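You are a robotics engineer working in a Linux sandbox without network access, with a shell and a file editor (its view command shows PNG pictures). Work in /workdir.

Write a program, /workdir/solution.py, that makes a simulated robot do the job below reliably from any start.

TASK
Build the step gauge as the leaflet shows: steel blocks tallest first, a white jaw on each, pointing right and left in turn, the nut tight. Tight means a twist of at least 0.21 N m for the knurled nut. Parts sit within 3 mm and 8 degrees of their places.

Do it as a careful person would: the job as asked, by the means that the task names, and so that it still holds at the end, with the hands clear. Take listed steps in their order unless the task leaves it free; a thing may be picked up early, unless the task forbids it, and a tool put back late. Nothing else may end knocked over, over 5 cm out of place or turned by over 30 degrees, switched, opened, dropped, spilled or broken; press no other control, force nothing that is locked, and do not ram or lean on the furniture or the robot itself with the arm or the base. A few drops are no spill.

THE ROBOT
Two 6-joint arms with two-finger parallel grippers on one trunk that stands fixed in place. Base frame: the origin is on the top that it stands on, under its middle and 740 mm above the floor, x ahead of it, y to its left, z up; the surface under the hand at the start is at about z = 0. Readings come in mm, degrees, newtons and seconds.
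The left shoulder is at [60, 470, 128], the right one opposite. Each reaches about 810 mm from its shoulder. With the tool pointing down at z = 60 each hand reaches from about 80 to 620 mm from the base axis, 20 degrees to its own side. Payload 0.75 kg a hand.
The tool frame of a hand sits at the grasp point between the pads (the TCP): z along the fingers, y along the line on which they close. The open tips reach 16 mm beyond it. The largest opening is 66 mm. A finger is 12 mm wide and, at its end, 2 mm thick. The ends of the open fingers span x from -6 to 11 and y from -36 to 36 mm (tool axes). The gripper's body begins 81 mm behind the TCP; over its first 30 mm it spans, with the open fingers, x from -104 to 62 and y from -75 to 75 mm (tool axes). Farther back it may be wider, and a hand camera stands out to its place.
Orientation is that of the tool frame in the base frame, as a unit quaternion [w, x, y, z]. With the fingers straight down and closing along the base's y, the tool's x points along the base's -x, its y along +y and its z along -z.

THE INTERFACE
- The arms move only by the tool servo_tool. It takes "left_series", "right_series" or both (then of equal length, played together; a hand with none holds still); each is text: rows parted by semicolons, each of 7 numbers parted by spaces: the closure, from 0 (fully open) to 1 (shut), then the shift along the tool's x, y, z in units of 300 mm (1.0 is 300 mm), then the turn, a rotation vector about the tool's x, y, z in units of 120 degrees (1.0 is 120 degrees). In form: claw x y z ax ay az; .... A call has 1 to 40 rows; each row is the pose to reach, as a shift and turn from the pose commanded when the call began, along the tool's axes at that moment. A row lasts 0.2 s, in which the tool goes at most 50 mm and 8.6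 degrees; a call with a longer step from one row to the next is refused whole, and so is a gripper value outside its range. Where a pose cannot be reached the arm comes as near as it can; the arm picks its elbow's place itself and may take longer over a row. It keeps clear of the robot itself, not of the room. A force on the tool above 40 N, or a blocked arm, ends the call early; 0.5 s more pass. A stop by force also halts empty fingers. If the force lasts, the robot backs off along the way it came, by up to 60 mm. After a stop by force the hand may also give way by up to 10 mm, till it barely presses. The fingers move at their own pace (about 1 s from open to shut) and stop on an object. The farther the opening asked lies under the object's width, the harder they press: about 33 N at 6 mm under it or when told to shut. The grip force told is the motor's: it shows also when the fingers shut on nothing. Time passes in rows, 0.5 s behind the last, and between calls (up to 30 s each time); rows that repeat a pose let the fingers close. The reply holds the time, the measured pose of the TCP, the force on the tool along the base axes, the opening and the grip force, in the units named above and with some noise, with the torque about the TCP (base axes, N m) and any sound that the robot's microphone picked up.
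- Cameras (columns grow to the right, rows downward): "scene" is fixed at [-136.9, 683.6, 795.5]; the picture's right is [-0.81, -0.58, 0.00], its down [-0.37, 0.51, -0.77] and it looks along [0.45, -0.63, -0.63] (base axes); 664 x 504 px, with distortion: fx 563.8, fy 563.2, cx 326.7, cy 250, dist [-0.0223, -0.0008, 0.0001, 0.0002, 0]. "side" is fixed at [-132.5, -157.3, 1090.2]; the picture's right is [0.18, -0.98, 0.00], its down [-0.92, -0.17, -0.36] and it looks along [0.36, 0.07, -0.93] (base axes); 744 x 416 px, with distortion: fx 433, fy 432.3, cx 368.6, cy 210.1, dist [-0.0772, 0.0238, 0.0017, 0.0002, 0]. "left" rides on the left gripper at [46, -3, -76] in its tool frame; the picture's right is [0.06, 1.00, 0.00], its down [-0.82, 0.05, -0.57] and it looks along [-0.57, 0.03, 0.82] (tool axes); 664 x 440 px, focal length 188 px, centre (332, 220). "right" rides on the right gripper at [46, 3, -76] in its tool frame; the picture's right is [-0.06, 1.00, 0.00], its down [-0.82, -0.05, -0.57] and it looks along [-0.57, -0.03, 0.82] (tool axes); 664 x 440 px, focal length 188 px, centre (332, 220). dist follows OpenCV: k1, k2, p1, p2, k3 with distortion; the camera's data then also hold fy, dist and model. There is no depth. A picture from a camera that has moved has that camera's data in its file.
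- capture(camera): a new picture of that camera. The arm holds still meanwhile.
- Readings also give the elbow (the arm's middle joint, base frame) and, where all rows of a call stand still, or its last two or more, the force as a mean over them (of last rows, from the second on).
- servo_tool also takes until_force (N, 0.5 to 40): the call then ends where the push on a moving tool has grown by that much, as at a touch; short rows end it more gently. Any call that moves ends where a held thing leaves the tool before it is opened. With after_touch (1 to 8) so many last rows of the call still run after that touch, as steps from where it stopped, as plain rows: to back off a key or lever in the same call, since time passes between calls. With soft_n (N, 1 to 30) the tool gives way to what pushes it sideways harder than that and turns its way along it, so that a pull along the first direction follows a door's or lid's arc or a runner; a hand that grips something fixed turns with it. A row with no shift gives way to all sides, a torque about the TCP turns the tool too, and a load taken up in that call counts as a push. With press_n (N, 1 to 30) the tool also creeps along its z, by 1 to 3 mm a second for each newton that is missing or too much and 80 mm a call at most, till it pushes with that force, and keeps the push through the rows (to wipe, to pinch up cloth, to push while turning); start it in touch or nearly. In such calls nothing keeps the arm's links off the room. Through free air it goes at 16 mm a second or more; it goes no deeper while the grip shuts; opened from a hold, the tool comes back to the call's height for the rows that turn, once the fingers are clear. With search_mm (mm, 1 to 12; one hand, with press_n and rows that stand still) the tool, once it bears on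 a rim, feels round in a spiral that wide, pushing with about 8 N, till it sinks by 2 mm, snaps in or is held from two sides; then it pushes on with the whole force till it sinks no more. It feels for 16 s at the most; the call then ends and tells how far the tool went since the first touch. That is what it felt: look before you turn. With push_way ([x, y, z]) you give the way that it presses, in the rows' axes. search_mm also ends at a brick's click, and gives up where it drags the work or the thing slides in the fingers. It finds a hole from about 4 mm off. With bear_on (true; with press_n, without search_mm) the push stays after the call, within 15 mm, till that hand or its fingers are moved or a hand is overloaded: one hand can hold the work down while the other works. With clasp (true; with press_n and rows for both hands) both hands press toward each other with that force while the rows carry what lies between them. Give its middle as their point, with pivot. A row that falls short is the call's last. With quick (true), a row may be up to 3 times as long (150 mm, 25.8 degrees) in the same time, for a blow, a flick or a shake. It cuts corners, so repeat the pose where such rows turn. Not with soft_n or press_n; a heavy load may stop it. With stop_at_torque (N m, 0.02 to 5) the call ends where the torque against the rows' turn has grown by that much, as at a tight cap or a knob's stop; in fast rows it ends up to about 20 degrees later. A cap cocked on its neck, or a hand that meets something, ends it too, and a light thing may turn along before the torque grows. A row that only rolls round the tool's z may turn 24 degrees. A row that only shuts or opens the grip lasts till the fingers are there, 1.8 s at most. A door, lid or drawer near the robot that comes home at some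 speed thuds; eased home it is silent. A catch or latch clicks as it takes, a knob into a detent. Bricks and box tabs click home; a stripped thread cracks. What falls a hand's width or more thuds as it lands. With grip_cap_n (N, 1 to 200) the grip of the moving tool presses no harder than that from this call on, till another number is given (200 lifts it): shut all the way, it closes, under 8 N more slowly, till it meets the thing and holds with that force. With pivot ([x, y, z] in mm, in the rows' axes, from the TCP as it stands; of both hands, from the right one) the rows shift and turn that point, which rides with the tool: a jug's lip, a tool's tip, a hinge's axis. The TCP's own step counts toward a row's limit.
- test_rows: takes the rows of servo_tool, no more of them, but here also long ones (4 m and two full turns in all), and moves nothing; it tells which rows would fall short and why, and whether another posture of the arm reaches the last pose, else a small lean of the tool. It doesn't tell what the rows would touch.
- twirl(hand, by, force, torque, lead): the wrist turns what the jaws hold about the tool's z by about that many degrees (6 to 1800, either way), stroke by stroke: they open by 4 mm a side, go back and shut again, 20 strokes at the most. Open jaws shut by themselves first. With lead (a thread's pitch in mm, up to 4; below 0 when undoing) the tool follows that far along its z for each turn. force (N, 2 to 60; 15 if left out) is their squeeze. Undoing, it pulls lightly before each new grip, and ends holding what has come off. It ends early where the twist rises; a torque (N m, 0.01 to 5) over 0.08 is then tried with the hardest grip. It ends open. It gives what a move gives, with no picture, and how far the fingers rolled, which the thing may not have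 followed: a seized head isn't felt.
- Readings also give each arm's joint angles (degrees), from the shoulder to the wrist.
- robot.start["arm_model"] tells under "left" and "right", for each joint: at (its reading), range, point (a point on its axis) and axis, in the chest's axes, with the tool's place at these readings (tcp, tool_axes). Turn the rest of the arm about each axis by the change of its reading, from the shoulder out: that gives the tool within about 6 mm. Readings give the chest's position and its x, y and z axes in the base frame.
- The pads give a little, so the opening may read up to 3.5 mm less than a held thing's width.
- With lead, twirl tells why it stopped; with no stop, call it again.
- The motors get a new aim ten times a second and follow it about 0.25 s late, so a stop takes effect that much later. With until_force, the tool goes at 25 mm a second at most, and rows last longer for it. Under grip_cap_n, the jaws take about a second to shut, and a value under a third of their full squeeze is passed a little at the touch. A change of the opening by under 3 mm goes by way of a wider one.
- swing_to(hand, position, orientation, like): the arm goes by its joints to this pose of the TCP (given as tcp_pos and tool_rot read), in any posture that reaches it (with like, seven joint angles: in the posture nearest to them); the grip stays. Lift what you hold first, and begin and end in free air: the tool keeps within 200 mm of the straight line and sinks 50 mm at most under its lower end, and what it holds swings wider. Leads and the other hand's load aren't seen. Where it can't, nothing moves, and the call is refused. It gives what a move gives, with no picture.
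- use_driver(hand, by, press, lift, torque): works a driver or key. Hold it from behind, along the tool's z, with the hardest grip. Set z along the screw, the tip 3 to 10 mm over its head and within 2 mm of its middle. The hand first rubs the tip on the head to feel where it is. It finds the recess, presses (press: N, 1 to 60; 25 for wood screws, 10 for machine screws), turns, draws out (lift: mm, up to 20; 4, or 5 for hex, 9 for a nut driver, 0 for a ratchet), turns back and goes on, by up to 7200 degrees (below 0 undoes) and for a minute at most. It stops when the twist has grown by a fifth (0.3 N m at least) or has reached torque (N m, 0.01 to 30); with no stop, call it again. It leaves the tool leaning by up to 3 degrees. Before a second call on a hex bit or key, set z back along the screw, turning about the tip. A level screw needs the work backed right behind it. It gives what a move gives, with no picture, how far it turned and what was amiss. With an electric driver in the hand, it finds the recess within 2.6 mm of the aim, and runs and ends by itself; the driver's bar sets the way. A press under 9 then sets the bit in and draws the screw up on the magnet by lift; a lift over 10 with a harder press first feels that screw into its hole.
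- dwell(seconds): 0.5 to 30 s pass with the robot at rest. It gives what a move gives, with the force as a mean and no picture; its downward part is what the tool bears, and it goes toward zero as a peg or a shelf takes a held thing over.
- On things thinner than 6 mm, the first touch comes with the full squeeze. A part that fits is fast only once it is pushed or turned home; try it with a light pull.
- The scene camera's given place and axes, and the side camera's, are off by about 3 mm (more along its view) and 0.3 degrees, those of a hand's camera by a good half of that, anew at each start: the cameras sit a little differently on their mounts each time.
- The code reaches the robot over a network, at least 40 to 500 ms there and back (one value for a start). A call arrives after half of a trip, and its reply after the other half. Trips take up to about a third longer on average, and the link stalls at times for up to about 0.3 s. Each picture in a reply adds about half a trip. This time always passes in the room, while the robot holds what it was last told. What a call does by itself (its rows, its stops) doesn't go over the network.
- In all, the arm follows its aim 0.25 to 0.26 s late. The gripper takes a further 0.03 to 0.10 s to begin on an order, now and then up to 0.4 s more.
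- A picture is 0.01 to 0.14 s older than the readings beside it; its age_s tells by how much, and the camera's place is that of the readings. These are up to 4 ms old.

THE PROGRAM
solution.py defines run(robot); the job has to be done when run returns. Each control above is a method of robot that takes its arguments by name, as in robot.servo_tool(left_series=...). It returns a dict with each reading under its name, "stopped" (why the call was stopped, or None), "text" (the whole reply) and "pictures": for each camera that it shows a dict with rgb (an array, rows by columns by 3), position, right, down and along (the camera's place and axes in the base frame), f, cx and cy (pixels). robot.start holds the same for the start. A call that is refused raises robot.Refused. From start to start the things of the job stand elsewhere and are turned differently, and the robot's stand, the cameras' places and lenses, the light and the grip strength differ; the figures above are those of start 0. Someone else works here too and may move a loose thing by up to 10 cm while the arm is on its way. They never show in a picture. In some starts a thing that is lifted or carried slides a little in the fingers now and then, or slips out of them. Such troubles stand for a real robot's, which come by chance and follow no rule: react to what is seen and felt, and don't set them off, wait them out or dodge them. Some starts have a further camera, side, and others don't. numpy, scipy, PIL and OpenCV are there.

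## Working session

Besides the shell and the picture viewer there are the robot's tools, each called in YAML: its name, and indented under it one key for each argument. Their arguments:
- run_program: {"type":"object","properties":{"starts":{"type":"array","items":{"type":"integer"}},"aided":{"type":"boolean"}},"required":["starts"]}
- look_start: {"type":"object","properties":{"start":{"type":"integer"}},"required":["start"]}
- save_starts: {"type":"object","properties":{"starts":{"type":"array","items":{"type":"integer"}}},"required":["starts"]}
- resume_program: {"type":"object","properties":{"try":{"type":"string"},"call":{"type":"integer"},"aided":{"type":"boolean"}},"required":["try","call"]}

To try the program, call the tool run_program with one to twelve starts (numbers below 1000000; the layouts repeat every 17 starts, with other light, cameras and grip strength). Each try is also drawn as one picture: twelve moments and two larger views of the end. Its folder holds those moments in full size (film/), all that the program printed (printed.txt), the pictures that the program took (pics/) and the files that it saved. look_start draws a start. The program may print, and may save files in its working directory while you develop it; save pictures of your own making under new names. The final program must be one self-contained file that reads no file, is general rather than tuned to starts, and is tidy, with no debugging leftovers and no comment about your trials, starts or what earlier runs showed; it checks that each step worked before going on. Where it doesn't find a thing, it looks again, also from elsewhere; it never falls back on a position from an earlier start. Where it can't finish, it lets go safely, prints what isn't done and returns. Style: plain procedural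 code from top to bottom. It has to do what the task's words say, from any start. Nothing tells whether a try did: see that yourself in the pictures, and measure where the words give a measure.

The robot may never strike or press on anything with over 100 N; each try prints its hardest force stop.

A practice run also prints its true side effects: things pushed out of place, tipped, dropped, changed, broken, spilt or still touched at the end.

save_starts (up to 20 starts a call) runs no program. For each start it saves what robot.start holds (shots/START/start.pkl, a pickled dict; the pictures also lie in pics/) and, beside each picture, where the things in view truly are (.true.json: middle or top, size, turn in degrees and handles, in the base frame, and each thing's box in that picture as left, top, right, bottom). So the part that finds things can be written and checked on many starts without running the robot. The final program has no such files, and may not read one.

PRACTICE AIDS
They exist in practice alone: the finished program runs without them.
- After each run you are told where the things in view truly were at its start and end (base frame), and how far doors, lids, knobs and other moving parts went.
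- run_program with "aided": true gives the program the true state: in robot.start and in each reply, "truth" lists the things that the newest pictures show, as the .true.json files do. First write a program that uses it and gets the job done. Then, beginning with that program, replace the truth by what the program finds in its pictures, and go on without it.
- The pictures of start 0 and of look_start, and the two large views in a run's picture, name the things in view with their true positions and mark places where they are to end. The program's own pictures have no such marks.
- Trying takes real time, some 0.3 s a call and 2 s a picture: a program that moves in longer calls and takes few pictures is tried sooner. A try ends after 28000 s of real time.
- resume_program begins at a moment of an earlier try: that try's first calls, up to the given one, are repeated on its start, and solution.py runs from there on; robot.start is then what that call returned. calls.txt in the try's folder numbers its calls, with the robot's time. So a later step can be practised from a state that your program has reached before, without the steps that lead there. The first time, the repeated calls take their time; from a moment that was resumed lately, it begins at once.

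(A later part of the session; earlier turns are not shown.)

```bash
cd /workdir && wc -l src/*.py && cat src/p1_geom.py src/p2_arm.py
```

```text
  178 src/p1_geom.py
  144 src/p2_arm.py
  204 src/p3_see.py
  185 src/p4_plan.py
   83 src/p5_cal.py
  179 src/p6_a_survey.py
  180 src/p6_b_find.py
  179 src/p7_grip.py
  278 src/p8_act.py
   74 src/p9_nut.py
   95 src/p9_z_job.py
 1779 total
"""Build the step gauge: four blocks and four jaws on the rod in turn, then the nut.

Lengths are in mm and angles in degrees; a pose is a 4 x 4 matrix in the base frame.
Things are located by fitting their known edges to the pictures.
"""
import itertools
from types import SimpleNamespace as Record

import cv2
import numpy as np
from scipy.optimize import least_squares, linear_sum_assignment
from scipy.spatial import ConvexHull


class Trouble(Exception):
    """A step did not work."""


# ---------------------------------------------------------------- poses

def frame(place=(0, 0, 0), turn=(0, 0, 0)):
    pose = np.eye(4)
    pose[:3, :3] = cv2.Rodrigues(np.radians(np.array(turn, float)))[0]
    pose[:3, 3] = place
    return pose


def shift(x, y, z):
    return frame((x, y, z))


def about_x(angle):
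    return frame(turn=(angle, 0, 0))


def about_y(angle):
    return frame(turn=(0, angle, 0))


def about_z(angle):
    return frame(turn=(0, 0, angle))


def inverse(pose):
    back = np.eye(4)
    back[:3, :3] = pose[:3, :3].T
    back[:3, 3] = -pose[:3, 3] @ pose[:3, :3]
    return back


def carry(pose, points):
    return np.asarray(points) @ pose[:3, :3].T + pose[:3, 3]


def turn_of(pose):
    return np.degrees(cv2.Rodrigues(pose[:3, :3])[0].ravel())


def heading(vector):
    return np.degrees(np.arctan2(vector[1], vector[0]))


def lean_of(pose):
    """Angle between the pose's z axis and straight up."""
    return np.degrees(np.arccos(np.clip(pose[2, 2], -1, 1)))


def turned(pose, turn, pivot):
    return frame(pivot, turn) @ frame(-np.asarray(pivot, float)) @ pose


def between(first, last, share):
    step = inverse(first) @ last
    return first @ frame(step[:3, 3] * share, turn_of(step) * share)


def norm(vectors):
    return np.linalg.norm(vectors, axis=-1)


def grid(*axes):
    return np.array(list(itertools.product(*axes)), float)


# ---------------------------------------------------------------- shapes
# A shape has short edge pieces (middle and half span), upright cylinders whose
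# outline depends on the view, convex solids that hide edges, and boxes to keep clear of.

def line(start, end, pieces):
    start, end = np.array(start, float), np.array(end, float)
    middles = start + np.outer((np.arange(pieces) + 0.5) / pieces, end - start)
    return np.hstack([middles, np.tile((end - start) / pieces / 2, (pieces, 1))])


def ring(radius, z, pieces):
    angle = np.arange(pieces) * 2 * np.pi / pieces
    cos, sin, half = np.cos(angle), np.sin(angle), 2 * radius / pieces
    return np.stack([radius * cos, radius * sin, z + 0 * cos, -half * sin, half * cos, 0 * cos], 1)


def box_edges(low, high, pieces):
    corner = grid(*zip(low, high))
    return np.vstack([line(corner[i], corner[i | bit], count)
                      for bit, count in zip((4, 2, 1), pieces) for i in range(8) if not i & bit])


def solid(points):
    planes = ConvexHull(np.array(points, float)).equations
    return planes[np.unique(planes.round(3), axis=0, return_index=True)[1]]


def box_solid(low, high):
    return solid(grid(*zip(low, high)))


def round_solid(radius, low, high):
    return solid(np.vstack([ring(radius, low, 16), ring(radius, high, 16)])[:, :3])


def placed(planes, pose):
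    return planes @ inverse(pose)


def make_shape(name, edges, solids, boxes, posts=()):
    low, high = np.min([b[0] for b in boxes], 0), np.max([b[1] for b in boxes], 0)
    return Record(name=name, edges=np.vstack(edges), solids=solids, boxes=boxes, posts=posts,
                  low=low, high=high, middle=(low + high) / 2, height=high[2])


def drilled_box(name, low, high, pieces, mouth):
    edges = [box_edges(low, high, pieces), ring(mouth, 0, 10), ring(mouth, high[2], 10)]
    return make_shape(name, edges, [box_solid(low, high)], [(low, high)])


PLATE_TOP, STACK_FOOT, REST_TOP, ROD_TOP = 20, 22, 144.6, 156


def base_shape():
    """The rod stands on the origin, the backrest behind it at +y; right is +x."""
    plate = (-60, -37.5, 0), (60, 37.5, PLATE_TOP)
    side = [(12.6, PLATE_TOP), (22.5, PLATE_TOP), (22.5, REST_TOP), (15.3, REST_TOP), (12.6, 137)]
    edges = [box_edges((-60, -37.5, 0.5), plate[1], (14, 9, 2)), ring(2.2, ROD_TOP, 8), ring(3, 143.5, 8)]
    for x in (-11, 11):
        for k, pieces in enumerate((2, 14, 2, 1, 14)):
            edges.append(line((x, *side[k]), (x, *side[(k + 1) % 5]), pieces))
    edges += [line((-11, *side[k]), (11, *side[k]), 5) for k in (2, 3)]
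    solids = [box_solid(*plate), solid([(x, *p) for x in (-11, 11) for p in side]),
              round_solid(3, PLATE_TOP, ROD_TOP - 1)]
    boxes = [plate, ((-13, 12.6, 0), (13, 23, REST_TOP)), ((-5, -3, 0), (5, 12, ROD_TOP))]
    return make_shape("base", edges, solids, boxes, [(3, PLATE_TOP, 143, 14), (3, 143, 155, 4)])


BASE = base_shape()
BLOCKS = [drilled_box(f"{h} mm block", (-12, -12, 0), (12, 12, h), (6, 6, h // 4), 5)
          for h in (30, 24, 18, 12)]
JAW = drilled_box("jaw", (-12, -12, 0), (56, 12, 10), (14, 6, 2), 4.4)
NUT = make_shape("nut", [ring(14, 18, 20), ring(14, 6, 20), ring(9, 0, 12), ring(3.5, 18, 8)],
                 [round_solid(14, 6, 18), round_solid(9, 0, 6.5)],
                 [((-13, -13, 0), (13, 13, 18))], [(14, 6, 18, 3), (9, 0, 6, 2)])

BLOCK_BOARD = make_shape("block board", [box_edges((-75, -70, 0), (75, 70, 12), (15, 14, 2))],
                         [box_solid((-75, -70, 0), (75, 70, 12))], [((-75, -70, 0), (75, 70, 12))])
JAW_BOARD_BOXES = [((-55, -100, 0), (55, 100, 8)), ((-30, -96, 8), (-22, 96, 16)), ((22, -96, 8), (30, 96, 16))]
JAW_BOARD = make_shape("jaw board", [box_edges(*box, (pieces, 16, 1)) for box, pieces in zip(JAW_BOARD_BOXES, (12, 1, 1))],
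                       [box_solid(*box) for box in JAW_BOARD_BOXES], JAW_BOARD_BOXES)


def leaflet_shape():
    """A card on a foot plate; it faces -y and leans back by 30 degrees."""
    card = [(-210, -96.5, 0), (210, -96.5, 0), (210, 56, 265), (-210, 56, 265)]
    foot = [(-210, 96.5, 0), (210, 96.5, 0)]
    edges = [line(card[k - 1], card[k], 24) for k in range(4)] + [line(card[k], foot[k], 12) for k in (0, 1)]
    boxes = [((-210, -97 + 0.577 * z, 0), (210, 97, z + 22)) for z in range(0, 250, 22)]
    return make_shape("leaflet", edges, [solid(card + foot)], boxes)


LEAFLET = leaflet_shape()


# ---------------------------------------------------------------- arms
# The six joints: turn, shoulder, elbow, forearm roll, wrist bend, wrist roll.

UPPER_ARM, FOREARM, HAND, ELBOW_SKEW = 305.94, 300.0, 200.0, 11.31
JOINT_LOW = np.array([-150, -95, 27, -100, 12, -166])
JOINT_HIGH = np.array([150, 64, 156, 100, 121, 166])
FRICTION = np.array([0.12, 0.62, 0.33, 0.08, 0.1, 0.15])  # first guess of each joint's dead band
STIFFNESS = np.array([70, 220, 230, 18, 60, 10])  # N m per radian
WIDEST = 66.0
CRUISE = 290  # at this height the fingers clear everything on the table
DOWN = about_y(180)


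def links(arm, joints):
    """Poses of the elbow, the wrist and the tool."""
    elbow = (frame(arm.shoulder, (0, 0, joints[0])) @ about_y(joints[1] + ELBOW_SKEW)
             @ frame((0, 0, UPPER_ARM), (0, joints[2] - ELBOW_SKEW, 0)))
    wrist = elbow @ frame((0, 0, FOREARM), (0, 0, joints[3])) @ about_y(joints[4])
    return elbow, wrist, wrist @ frame((0, 0, HAND), (0, 0, joints[5]))


def tool_at(arm, joints):
    return links(arm, joints)[2]


def joints_for(arm, pose):
    wrist = pose[:3, 3] - HAND * pose[:3, 2] - arm.shoulder
    span = norm(wrist)
    slope = np.degrees(np.arctan2(np.hypot(wrist[0], wrist[1]), wrist[2]))
    upper, fore = (slope + sign * np.degrees(np.arccos(min(1, (a * a + span * span - b * b) / (2 * a * span))))
                   for sign, a, b in ((-1, UPPER_ARM, FOREARM), (1, FOREARM, UPPER_ARM)))
    rest = (about_y(-fore) @ about_z(-heading(wrist)) @ pose)[:3, :3]
    return np.array([heading(wrist), upper - ELBOW_SKEW, fore - upper + ELBOW_SKEW, heading(rest[:, 2]),
                     lean_of(rest), heading((-rest[2, 0], rest[2, 1]))])


def joint_room(joints):
    return min((joints - JOINT_LOW).min(), (JOINT_HIGH - joints).min())


def make_arm(robot, name):
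    start = robot.start
    shoulder = np.add(start["chest position"], start["arm_model"][name]["point"][1]).round()
    arm = Record(robot=robot, name=name, shoulder=shoulder, offsets=np.zeros(6), opening=WIDEST,
                 friction=FRICTION, camera=None, load=None, hold=None)
    note(arm, start)
    arm.goal = arm.read
    arm.home = joints_for(arm, shift(290, shoulder[1], CRUISE) @ DOWN)
    return arm


def note(arm, reply):
    """Take in the readings of a reply."""
    w, *axis = reply[arm.name + "_tool_rot"]
    angle = 2 * np.degrees(np.arctan2(norm(axis), w))
    arm.read_pose = frame(reply[arm.name + "_tcp_pos"], np.array(axis) * angle / max(norm(axis), 1e-9))
    arm.read = joints_for(arm, arm.read_pose)
    arm.width = reply[arm.name + "_gripper_width"]
    arm.reply = reply


def joints_now(arm):
    return arm.read + arm.offsets


def tool_now(arm):
    return tool_at(arm, joints_now(arm))


def aim_for(arm, read):
    """The pose to command so that the arm, sagging at the shoulder, comes to these readings."""
    return tool_at(arm, read - [0, 0.4 + 1.3 * np.sin(np.radians(read[1] + ELBOW_SKEW)), 0.3, 0, 0, 0])


def send(arm, start, aims, **options):
    """Play the aims as rows; start is the pose commanded before."""
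    while aims:
        steps = (inverse(start) @ aim for aim in aims[:40])
        steps = list(itertools.takewhile(lambda step: norm(turn_of(step)) < 165, steps))
        rows = [[1 - arm.opening / WIDEST, *(s[:3, 3] / 300), *(turn_of(s) / 120)] for s in steps]
        text = ";".join(" ".join(f"{value:.5f}" for value in row) for row in rows)
        note(arm, arm.robot.servo_tool(**{arm.name + "_series": text}, **options))
        if arm.reply["stopped"]:
            arm.goal = arm.read
            return False
        start, aims = aims[len(steps) - 1], aims[len(steps):]
    return True


def follow(arm, path, pace=30, free=True, **options):
    """Move through true joint angles, leading each joint by its dead band and easing off at the end.

    In free air the move counts from where the arm is, which removes its last error;
    in touch it counts from the last goal, so that no push builds up unseen."""
    first = arm.read if free else arm.goal
    here, aims = first, []
    for there in path:
        there = there - arm.offsets
        step = inverse(tool_at(arm, here)) @ tool_at(arm, there)
        swing = there - here
        count = int(max(norm(step[:3, 3]) / pace, norm(turn_of(step)) / 6.5, np.abs(swing).max() / 6.5,
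                        np.abs(swing[:3]).max() / 2.5)) + 1
        lead = arm.friction * np.clip(swing / 0.06, -1, 1)
        aims += [aim_for(arm, here + swing * (k + 1) / count + lead) for k in range(count)]
        here = there
    aims += [aims[-1], aims[-1], aim_for(arm, here)]
    rows, last = [], aim_for(arm, first)
    for aim in aims:
        step = inverse(last) @ aim
        count = int(max(norm(step[:3, 3]) / 48, norm(turn_of(step)) / 8.3)) + 1
        rows += [between(last, aim, (k + 1) / count) for k in range(count)]
        last = aim
    arm.goal = here
    done = send(arm, aim_for(arm, first), rows, **options)
    if done and free and np.abs(here - first).max() < 12:
        short = np.clip((here - arm.read) * np.sign(swing), -0.3, 0.3) * (np.abs(swing) > 0.15)
        arm.friction = np.clip(arm.friction + 0.2 * short, 0.2 * FRICTION, 1.6 * FRICTION)
    return done


def straight(arm, goal, pace=30, free=True, **options):
    """Move the tool in a straight line."""
    start = tool_at(arm, (arm.read if free else arm.goal) + arm.offsets)
    count = int(norm(goal[:3, 3] - start[:3, 3]) / 20) + 1
    path = [joints_for(arm, between(start, goal, (k + 1) / count)) for k in range(count)]
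    if np.abs(np.diff([joints_now(arm)] + path, axis=0)).max() > 90:
        raise Trouble(f"the {arm.name} arm cannot move straight to where it is needed")
    return follow(arm, path, pace, free, **options)


def settle(arm, goal, within=0.6, tries=3):
    """Bring the tool onto a nearby pose in free air."""
    for _ in range(tries):
        miss = inverse(goal) @ tool_now(arm)
        if norm(miss[:3, 3]) < within and norm(turn_of(miss)) < within:
            break
        straight(arm, goal, pace=12)


def set_fingers(arm, opening, **options):
    arm.opening = opening
    send(arm, np.eye(4), [np.eye(4)] * 3, **options)
```

```bash
cd /workdir && cat src/p8_act.py src/p9_nut.py src/p9_z_job.py
```

```text
# ---------------------------------------------------------------- handling

def holds(arm):
    return -4.5 < arm.width - 2 * arm.load.high[1] < 2.5


def measure_hold(arm, shot, slips, slack):
    """The likeliest pose of the held part, and its score, of fits begun at these slides and tilts between the pads."""
    shape, guess = arm.load, shot.tool @ arm.hold
    pads = carry(inverse(arm.hold), (4, 0, 9))
    starts = [shot.tool @ shift(4 + x, 0, 9 + z) @ about_y(tip) @ shift(-4, 0, -9) @ arm.hold for x, z, tip in slips]
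    fits = [fit([shot], shape, guess, (0.4, 4 * slack, 0.4), (2 * slack, 0.4, 2 * slack), start, shot.tool,
                pivot=pads, reaches=(4, 3, 2, 1.5, 1, 1)) for start in starts]
    return max(fits, key=lambda result: support([shot], shape, result[0])
               - 0.2 / slack * norm(turn_of(result[0] @ inverse(guess))))


def check_hold(arm, shot):
    """Find how the part sits between the fingers, where it may have slid or tipped; False if that isn't clear."""
    h0=arm.hold #DEV
    if not holds(arm):
        name, arm.load = arm.load.name, None
        raise Trouble(f"the {name} has left the fingers")
    pose, score = measure_hold(arm, shot, grid((0, -2.5, 2.5), (0, 3), (0, -8, 8)), 1)
    if score < 0.55:
        far_pose, far_score = measure_hold(arm, shot, grid(range(-10, 11, 5), (-4, 1, 6), range(-36, 37, 12)), 4)
        log('   wide %.2f %.2f'%(score,far_score)); keep('wide',shot,[(arm.load,pose),(arm.load,far_pose)]) #DEV
        if far_score > score + 0.08:
            pose, score = far_pose, far_score
    if score > 0.4:
        arm.hold = inverse(shot.tool) @ pose
    log('   hold %.2f'%score,(arm.hold-h0)[:3,3].round(1),'tip %.1f'%turn_of(arm.hold@inverse(h0))[1],'w',arm.width) #DEV
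    return score > 0.4


def sight_part(cell, arm, pick):
    """Look at the part from over it, and correct its pose; a part that isn't there is forgotten."""
    part, shot = pick.part, look(arm)
    others, steps = others_near(cell, part.middle, part), np.arange(-9, 9.1, 1)
    start, _ = scan([shot], part.shape, part.pose, grid(steps, steps, [0]), others)
    pose, score = fit([shot], part.shape, start, (0.7, 0.7, 2), (4, 4, 1.2), others=others)
    log('  sight %.2f'%score,(pose-part.pose)[:3,3].round(1),turn_of(pose@inverse(part.pose)).round(1)); keep('pick',shot,[(part.shape,pose)]) #DEV
    if score < 0.45:
        forget(cell, part)
        raise Trouble(f"the {part.shape.name} is not where it was")
    move_thing(part, pose)


def forget(cell, part):
    """Blocks are told apart by comparing them, so a doubt about one is a doubt about all."""
    blocks = [other for other in cell.parts if other.shape is not JAW and other.shape is not NUT]
    doubtful = blocks if any(part is block for block in blocks) else [part]
    cell.parts = [other for other in cell.parts if not any(other is one for one in doubtful)]


def pick_up(cell, pick):
    arm, part = pick.arm, pick.part
    tool = part.pose @ pick.symmetry @ pick.grip
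    up = way_out(tool)
    set_fingers(arm, pick.opening)
    go(cell, arm, frame(40 * up) @ tool)
    sight_part(cell, arm, pick)
    tool = part.pose @ pick.symmetry @ pick.grip
    straight(arm, frame(14 * up) @ tool, pace=15)
    settle(arm, frame(14 * up) @ tool, within=1, tries=2)
    straight(arm, tool, pace=8)
    settle(arm, tool, within=1.2, tries=1)
    arm.load, arm.hold = part.shape, inverse(pick.grip)
    arm.hold[[0, 2], 3] = (inverse(tool_now(arm)) @ part.pose @ pick.symmetry)[[0, 2], 3]
    log('  at grip',(inverse(tool)@tool_now(arm))[:3,3].round(1),arm.reply[arm.name+'_force'],arm.reply['stopped']) #DEV
    set_fingers(arm, 0)
    if holds(arm):
        straight(arm, frame(35 * up) @ tool, pace=12, free=False)
    if not holds(arm):
        log('  width',arm.width) #DEV
        arm.load = None
        set_fingers(arm, max(pick.opening, min(WIDEST, arm.width + 10)))
        forget(cell, part)
        raise Trouble(f"the fingers did not get the {part.shape.name}")
    cell.parts = [other for other in cell.parts if other is not part]


def put_down(cell, arm, spot):
    go(cell, arm, shift(0, 0, 30) @ spot @ inverse(arm.hold))
    check_hold(arm, look(arm))
    tool = spot @ inverse(arm.hold)
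    tool[2, 3] += max(0, 1 - carry(tool, finger_points(arm.width))[:, 2].min())
    straight(arm, shift(0, 0, 10) @ tool, pace=15)
    straight(arm, shift(0, 0, -1) @ tool, pace=6)
    cell.parts.append(make_thing(arm.load, spot))
    set_fingers(arm, 2 * arm.load.high[1] + 18)
    arm.load = None
    straight(arm, shift(0, 0, 40) @ tool, pace=15, free=False)


def set_aside(cell, arm):
    """Put the held part on a free spot, from where it can be taken anew."""
    check_hold(arm, look(arm))
    part = make_thing(arm.load, tool_now(arm) @ arm.hold)
    grips = [Record(arm=arm, kind=rise, grip=shift(0, 0, rise) @ inverse(arm.hold), cost=rise) for rise in (0, 5, 15)]
    plans = relay_plan(cell, part, grips, rod_options(cell, part.shape, obstacles(cell)))
    if not plans:
        raise Trouble(f"no spot to set the {part.shape.name} down")
    put_down(cell, arm, plans[0].spot)


def sight_rod(cell, arm, shot):
    """The base's pose as this arm finds it from here."""
    others = solids_of(cell.built + [Record(shape=arm.load, pose=shot.tool @ arm.hold)])
    pose, score = scan([shot], BASE, cell.base.pose, table_moves(7, 0.75), others)
    for _ in range(2):
        pose, score = fit([shot], BASE, pose, (0.5, 0.5, 1), (3, 3, 1.5), others=others, pivot=(0, 0, 120))
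    return pose, score


def hole_place(arm, base):
    """Where the held part's lower mouth is, in the axes of the gauge's base."""
    return (inverse(base) @ tool_now(arm) @ arm.hold)[:3, 3]


def lookouts(cell, arm, spin):
    """Two poses beside the rod from which the camera sees its tip past the held part, at different angles."""
    marks = carry(cell.base.pose, np.vstack([grid((-2, 2), (-2, 2), (ROD_TOP - 8, ROD_TOP)),
                                             grid((-11, 11), (15, 22.5), [REST_TOP])]))
    screens = [placed(finger, shift(0, side * arm.width / 2, 0)) for finger, side in zip(FINGER, (-1, 1))]
    screens += [placed(planes, arm.hold) for planes in arm.load.solids]
    options, steps = [], range(-52, 53, 13)
    for x, y, z in grid(steps, steps, (2, 14, 30, 50)):
        tool = cell.base.pose @ shift(x, y, LOWEST_HOVER + z) @ spin @ inverse(arm.hold)
        covered = np.any([hidden(carry(inverse(tool), marks), arm.camera[:3, 3], planes, -2) for planes in screens], 0)
        ray = (tool @ arm.camera)[:3, 3] - marks[0]
        options.append(Record(tool=tool, ray=ray / norm(ray), cost=150 * covered.mean() + norm((x, y, z)) + 10 * (z < 9)))
    things, cargo, chosen = obstacles(cell), cargo_points(arm.load, arm.hold), []

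    def usable(option):
        joints = joints_for(arm, option.tool)
        return joint_room(joints) > 3 and free_room(arm, joints, things, arm.width, cargo) > 6

    for _ in range(2):
        best = next(filter(usable, cheapest(options, None)), None)
        if best is None:
            raise Trouble(f"the {arm.load.name} cannot be held over the rod")
        chosen.insert(0, best.tool)
        for option in options:
            option.cost -= 200 * min(0.6, norm(option.ray - best.ray))
    return chosen


def view_rod(cell, arm, spin):
    """See how the held part and the rod lie; gives the base's pose, with the tip where the sight lines cross."""
    old_tip = carry(cell.base.pose, (0, 0, ROD_TOP))
    firmness, pull, turns = np.eye(3) / 6 ** 2, np.zeros(3), []
    for tool in lookouts(cell, arm, spin):
        go(cell, arm, tool)
        shot = look(arm)
        if not check_hold(arm, shot):
            raise Trouble(f"the {arm.load.name} sits badly in the fingers")
        base, score = sight_rod(cell, arm, shot)
        log('   base %.2f'%score,carry(inverse(cell.base.pose)@base,(0,0,156)).round(1),turn_of(base@inverse(cell.base.pose)),'from',hole_place(arm,base).round()); keep('hover',shot,[(arm.load,shot.tool@arm.hold),(BASE,base)]) #DEV
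        if score > 0.45:
            tip = carry(base, (0, 0, ROD_TOP))
            ray = tip - shot.pose[:3, 3]
            along = np.outer(ray, ray) / (ray @ ray)
            weight = (np.eye(3) - along) / 0.45 ** 2 + along / 2.2 ** 2
            firmness, pull = firmness + weight, pull + weight @ (tip - old_tip)
            turns.append(turn_of(base @ inverse(cell.base.pose)))
    if not turns:
        cell.mapped = False
        raise Trouble("the base is not where it was")
    log('   tip at',(np.linalg.solve(firmness, pull)@cell.base.pose[:3,:3]).round(1)) #DEV
    return frame(np.linalg.solve(firmness, pull)) @ turned(cell.base.pose, np.mean(turns, 0) * (0.5, 0.5, 1), old_tip)


def bearing(arm, tool, force):
    """The joint angles to aim for so that the held part, kept at this pose by what is under it, presses straight down."""
    joints = joints_for(arm, tool)
    rises = [(tool_at(arm, joints + step) @ arm.hold - tool @ arm.hold)[2, 3] for step in np.eye(6)]
    return joints - force * np.degrees(np.degrees(rises) / 1000 / STIFFNESS)


def wiggle(arm, tool, radius, force=0):
    """Move to and fro across a pose in several directions, pressing down lightly."""
    star = [shift(*point[:2], 0) @ tool for point in ring(radius, 0, 5)[[0, 2, 4, 1, 3, 0]]]
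    follow(arm, [bearing(arm, pose, force) for pose in [tool] + star + [tool]], pace=2, free=False)


def press_on(arm, base, tool):
    """From the pose in which the part just meets the tip, press on little by little; True if the rod goes in."""
    hold = arm.hold
    for depth in (2, 5, 8, 12):
        goal = frame(-depth * base[:3, 2]) @ tool
        straight(arm, goal, pace=2.5, free=depth < 4)
        b=hole_place(arm,base) #DEV
        if hole_place(arm, base)[2] > ROD_TOP - 3:
            wiggle(arm, goal, 1.8)
        check_hold(arm, look(arm))
        place = hole_place(arm, base)
        log('   depth',depth,b.round(1),place.round(1),arm.reply[arm.name+'_force']) #DEV
        if place[2] < ROD_TOP - (2.8 if arm.load is NUT else 5):
            return norm(place[:2]) < 5
        if place[2] > ROD_TOP - 2.5 and (depth > 7 or norm(turn_of(arm.hold @ inverse(hold))) > 3):
            return False
    return False


def hold_over_tip(cell, arm, spin, aim):
    """Bring the part's hole just over the rod; gives the base's pose and the tool's pose at the touch."""
    base = view_rod(cell, arm, spin)
    touch = base @ shift(*aim, ROD_TOP) @ spin @ inverse(arm.hold)
    if rod_cost(arm, touch, obstacles(cell), arm.load, ROD_TOP)[1] is None:
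        raise Trouble(f"the {arm.load.name} has shifted too far in the fingers")
    straight(arm, shift(0, 0, 9) @ touch, pace=12)
    straight(arm, shift(0, 0, 3) @ touch, pace=6)
    settle(arm, shift(0, 0, 3) @ touch, within=0.8, tries=3)
    log('   aim',np.array(aim),'above',hole_place(arm,base).round(1)) #DEV
    return base, touch


def find_tip(cell, arm, spin):
    """Feel for the rod's tip with the part's hole, round the place that the camera gives; gives the base's pose."""
    for aim in [(0, 0), (0, 0), *ring(2, 0, 4)[:, :2], (0, 0), *ring(3.5, 0, 6)[:, :2]]:
        base, touch = hold_over_tip(cell, arm, spin, aim)
        if press_on(arm, base, touch):
            return base
        lift_off(arm, base)
    raise Trouble(f"the {arm.load.name} does not go onto the rod")


def slide_down(arm, base, spin, level):
    """Slide the part down the rod in steps, going along with where the rod guides it; gives what is left to go."""
    def on_axis(left):
        return base @ shift(*axis, level + left) @ spin @ inverse(arm.hold)

    def left():
        return hole_place(arm, base)[2] - level

    axis, stalls = hole_place(arm, base)[:2] / 2, 0
    while stalls < 5:
        before = left()
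        step = min(before + 2.5, 8 if before + level > ROD_TOP - 24 else 18)
        straight(arm, on_axis(before - step), pace=5, free=False)
        log('    slide',hole_place(arm,base).round(1),'step %.1f'%step,arm.reply[arm.name+'_force']) #DEV
        if before - left() > 0.7 * step:
            axis = 0.4 * axis + 0.5 * hole_place(arm, base)[:2]
        if left() < 3 or before - left() < 0.4 * step:
            check_hold(arm, look(arm))
            if left() < 3 + stalls:
                break
            stalls += 1
            straight(arm, on_axis(left() + 1), pace=4, free=False)
            wiggle(arm, on_axis(left() - 1), 1 + 0.4 * stalls, 4 + stalls)
            log('    unjam',hole_place(arm,base).round(1),arm.reply[arm.name+'_force'],axis) #DEV
    return left()


def lift_off(arm, base):
    """Raise the part till it is clear of the rod's tip."""
    straight(arm, frame((ROD_TOP + 12 - hole_place(arm, base)[2]) * base[:3, 2]) @ tool_now(arm), pace=6, free=False)


def put_on_rod(cell, arm, spin):
    shape, level = arm.load, stack_top(cell)
    seat = shift(0, 0, level) @ spin
    base = find_tip(cell, arm, spin)
    drop = rod_cost(arm, base @ seat @ inverse(arm.hold), obstacles(cell), shape, level)[1] or 0
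    left = slide_down(arm, base, spin, level + drop) + drop
    log('   down',round(left,1),'drop',drop,hole_place(arm,base).round(1),level) #DEV
    if left > 7 and level + left > ROD_TOP - 26:
        lift_off(arm, base)
        raise Trouble(f"the {shape.name} sticks at the top of the rod")
    set_fingers(arm, 2 * shape.high[1] + 12)
    arm.load = None
    cell.built.append(make_thing(shape, cell.base.pose @ seat))
    lift_off(arm, base)
    keep('after',look(arm),[(shape,base@seat),(BASE,base)]) #DEV
    for s in close_shots(cell,carry(cell.base.pose,(0,0,level+10)),170,(45,58),2) if len(cell.built)%3==2 else []: keep('stack',s,[(shape,cell.base.pose@seat),(BASE,cell.base.pose)]) #DEV


# ---------------------------------------------------------------- the nut

TIGHT = 0.275  # N m at the wrist: the 0.21 asked for, the wrist's own friction and a margin
ROLL_END = 152


def roll(arm, by, step, sink=0.0, **options):
    """Roll the wrist alone, sinking along the fingers meanwhile."""
    count = int(abs(by) / step) + 1
    rows = [frame((0, 0, sink * min(1, k / 3)), (0, 0, by * k / count)) for k in range(1, count + 1)]
    done = send(arm, np.eye(4), rows + rows[-1:] * 2, **options)
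    arm.goal = arm.read
    return done


def straddle_nut(arm, base, nut):
    """Open the fingers, roll back and set them round the nut again; gives the nut's pose as seen."""
    def stance():
        return frame((*nut[:2, 3], base[2, 3] + ROD_TOP + 17), (0, 0, heading(-tool_now(arm)[:, 0]))) @ DOWN

    set_fingers(arm, 50)
    straight(arm, stance(), pace=6)
    roll(arm, -ROLL_END - arm.read[5], 22)
    shot = look(arm)
    fits = [fit([shot], NUT, nut, 2, 3, start=shift(x, y, 0) @ nut, reaches=(5, 4, 3, 2, 1.5, 1, 1))
            for x, y in grid((0, -3, 3), (0, -3, 3))]
    nut, score = best_few(fits, 1)[0]
    log('   nut %.2f'%score,carry(inverse(base),nut[:3,3]).round(1),'lean %.1f'%lean_of(nut),'t',arm.reply['t']); keep('nut',shot,[(NUT,nut),(BASE,base)]) #DEV
    if score < 0.45:
        raise Trouble("the nut is not on the rod")
    settle(arm, stance(), within=0.9)
    set_fingers(arm, 0)
    if not 22 < arm.width < 30:
        raise Trouble("the fingers have missed the nut")
    return nut


def draw_tight(arm):
    """Turn on in small steps, bearing down so that the base stays put; gives the twist reached."""
    twists = [0, 0, 0]
    roll(arm, 0, 4, sink=4)
    while arm.read[5] < ROLL_END and np.mean(twists[-3:]) < TIGHT and sum(twist > 0.24 for twist in twists) < 7:
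        roll(arm, 7 if max(twists) > 0.15 else 14, 5)
        twists.append(arm.reply[arm.name + "_moment"][2])
    log('   twists',twists[3:],'J6 %.0f'%arm.read[5]) #DEV
    roll(arm, -2, 4, sink=-6)
    return np.mean(twists[-3:])


def screw_on(cell, arm, spin):
    """Start the nut on the thread and turn it, stroke by stroke, till it is down and tight."""
    base = find_tip(cell, arm, spin)
    nut = frame((tool_now(arm) @ arm.hold)[:3, 3])
    free_running = roll(arm, ROLL_END - arm.read[5], 15, stop_at_torque=0.15)
    arm.load = None
    twist = 0
    for _ in range(16):
        nut = straddle_nut(arm, base, nut)
        high = carry(inverse(base), nut[:3, 3])[2] - stack_top(cell)
        if free_running or high > 3:
            free_running = roll(arm, ROLL_END - arm.read[5], 15, sink=2.5, stop_at_torque=0.1)
            log('   stroke',free_running,'J6 %.0f'%arm.read[5],arm.reply[arm.name+'_moment'],carry(inverse(base),tool_now(arm)[:3,3]).round(1)) #DEV
        else:
            twist = draw_tight(arm)
            if twist > 0.25:
                break
    set_fingers(arm, 50)
    straight(arm, shift(0, 0, 30) @ tool_now(arm), pace=10)
    if twist <= 0.25:
        raise Trouble("the nut does not come tight")
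    cell.built.append(make_thing(NUT, nut))
    print(f"The nut is tight with about {twist:.2f} N m.")


# ---------------------------------------------------------------- the job

def map_table(cell):
    """Find the base, learn the arms' errors from it, then find all else."""
    shots = survey(cell)
    find_leaflet(cell, shots)
    find_base(cell, shots)
    calibrate(cell)
    for shot in shots:
        place_shot(shot)
    for s in shots: keep('survey',s) #DEV
    find_leaflet(cell, shots)
    find_boards(cell, shots)
    cell.mapped = True
    take_stock(cell, shots)


def bring(cell, parts):
    """Take one of the parts to the rod, or to a spot from where it is handier."""
    plan = plan_for(cell, parts)
    arm = plan.pick.arm
    g=plan.pick.grip; log('PLAN t%d'%max(a.reply['t'] for a in cell.arms),parts[0].shape.name,plan.pick.part.middle.round(),arm.name,'lean',round(heading((-g[2,2],-g[0,2]))),'flip',int(g[0,0]>0),'cost %.0f'%plan.cost,'open',plan.pick.opening,'relay %s'%plan.spot[:2,3].round() if plan.rod is None else 'drop %d'%plan.rod.drop) #DEV
    cell.failed.append((arm.name, plan.pick.kind))
    pick_up(cell, plan.pick)
    if plan.rod is None:
        put_down(cell, arm, plan.spot)
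    elif arm.load is NUT:
        screw_on(cell, arm, plan.rod.spin)
    else:
        put_on_rod(cell, arm, plan.rod.spin)
    cell.failed.pop()


def next_move(cell, shape):
    loaded = [arm for arm in cell.arms if arm.load is not None]
    parts = [part for part in cell.parts if part.shape is shape]
    if loaded:
        set_aside(cell, loaded[0])
    elif not cell.mapped:
        map_table(cell)
    elif not parts:
        take_stock(cell, survey(cell))
    else:
        bring(cell, parts)


def back_off(cell):
    """Raise each hand straight up from whatever it is near."""
    for arm in cell.arms:
        if arm.load is None and arm.opening < 30:
            set_fingers(arm, 40)
        tool = tool_now(arm)
        height = ROD_TOP + 50 if norm((tool - cell.base.pose)[:2, 3]) < 80 else 80
        if tool[2, 3] < height:
            straight(arm, shift(0, 0, height - tool[2, 3]) @ tool, pace=8, free=False)


def add_part(cell, shape):
    """Work till one more part is on the rod."""
    count, cell.failed = len(cell.built), []
    for _ in range(14):
        try:
            next_move(cell, shape)
        except (Trouble, cell.robot.Refused) as trouble:
            print(f"Trying again: {trouble}.")
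            back_off(cell)
        if len(cell.built) > count:
            return
    raise Trouble(f"the {shape.name} could not be put on")


def clear_hands(cell):
    for arm in cell.arms:
        if arm.load is not None:
            set_aside(cell, arm)
        park(cell, arm)


def run(robot):
    cell = make_cell(robot)
    try:
        rise_home(cell)
        for shape in ORDER:
            add_part(cell, shape)
    except (Trouble, robot.Refused) as trouble:
        print(f"Stopped: {trouble}.")
    try:
        clear_hands(cell)
    except (Trouble, robot.Refused) as trouble:
        print(f"The hands are not back: {trouble}.")
    undone = [shape.name for shape in ORDER[len(cell.built):]]
    print("Not put on: " + ", ".join(undone) + "." if undone else "The step gauge is built.")
    log('END t%d cpu %d'%(max(a.reply['t'] for a in cell.arms),time.process_time())) #DEV
```

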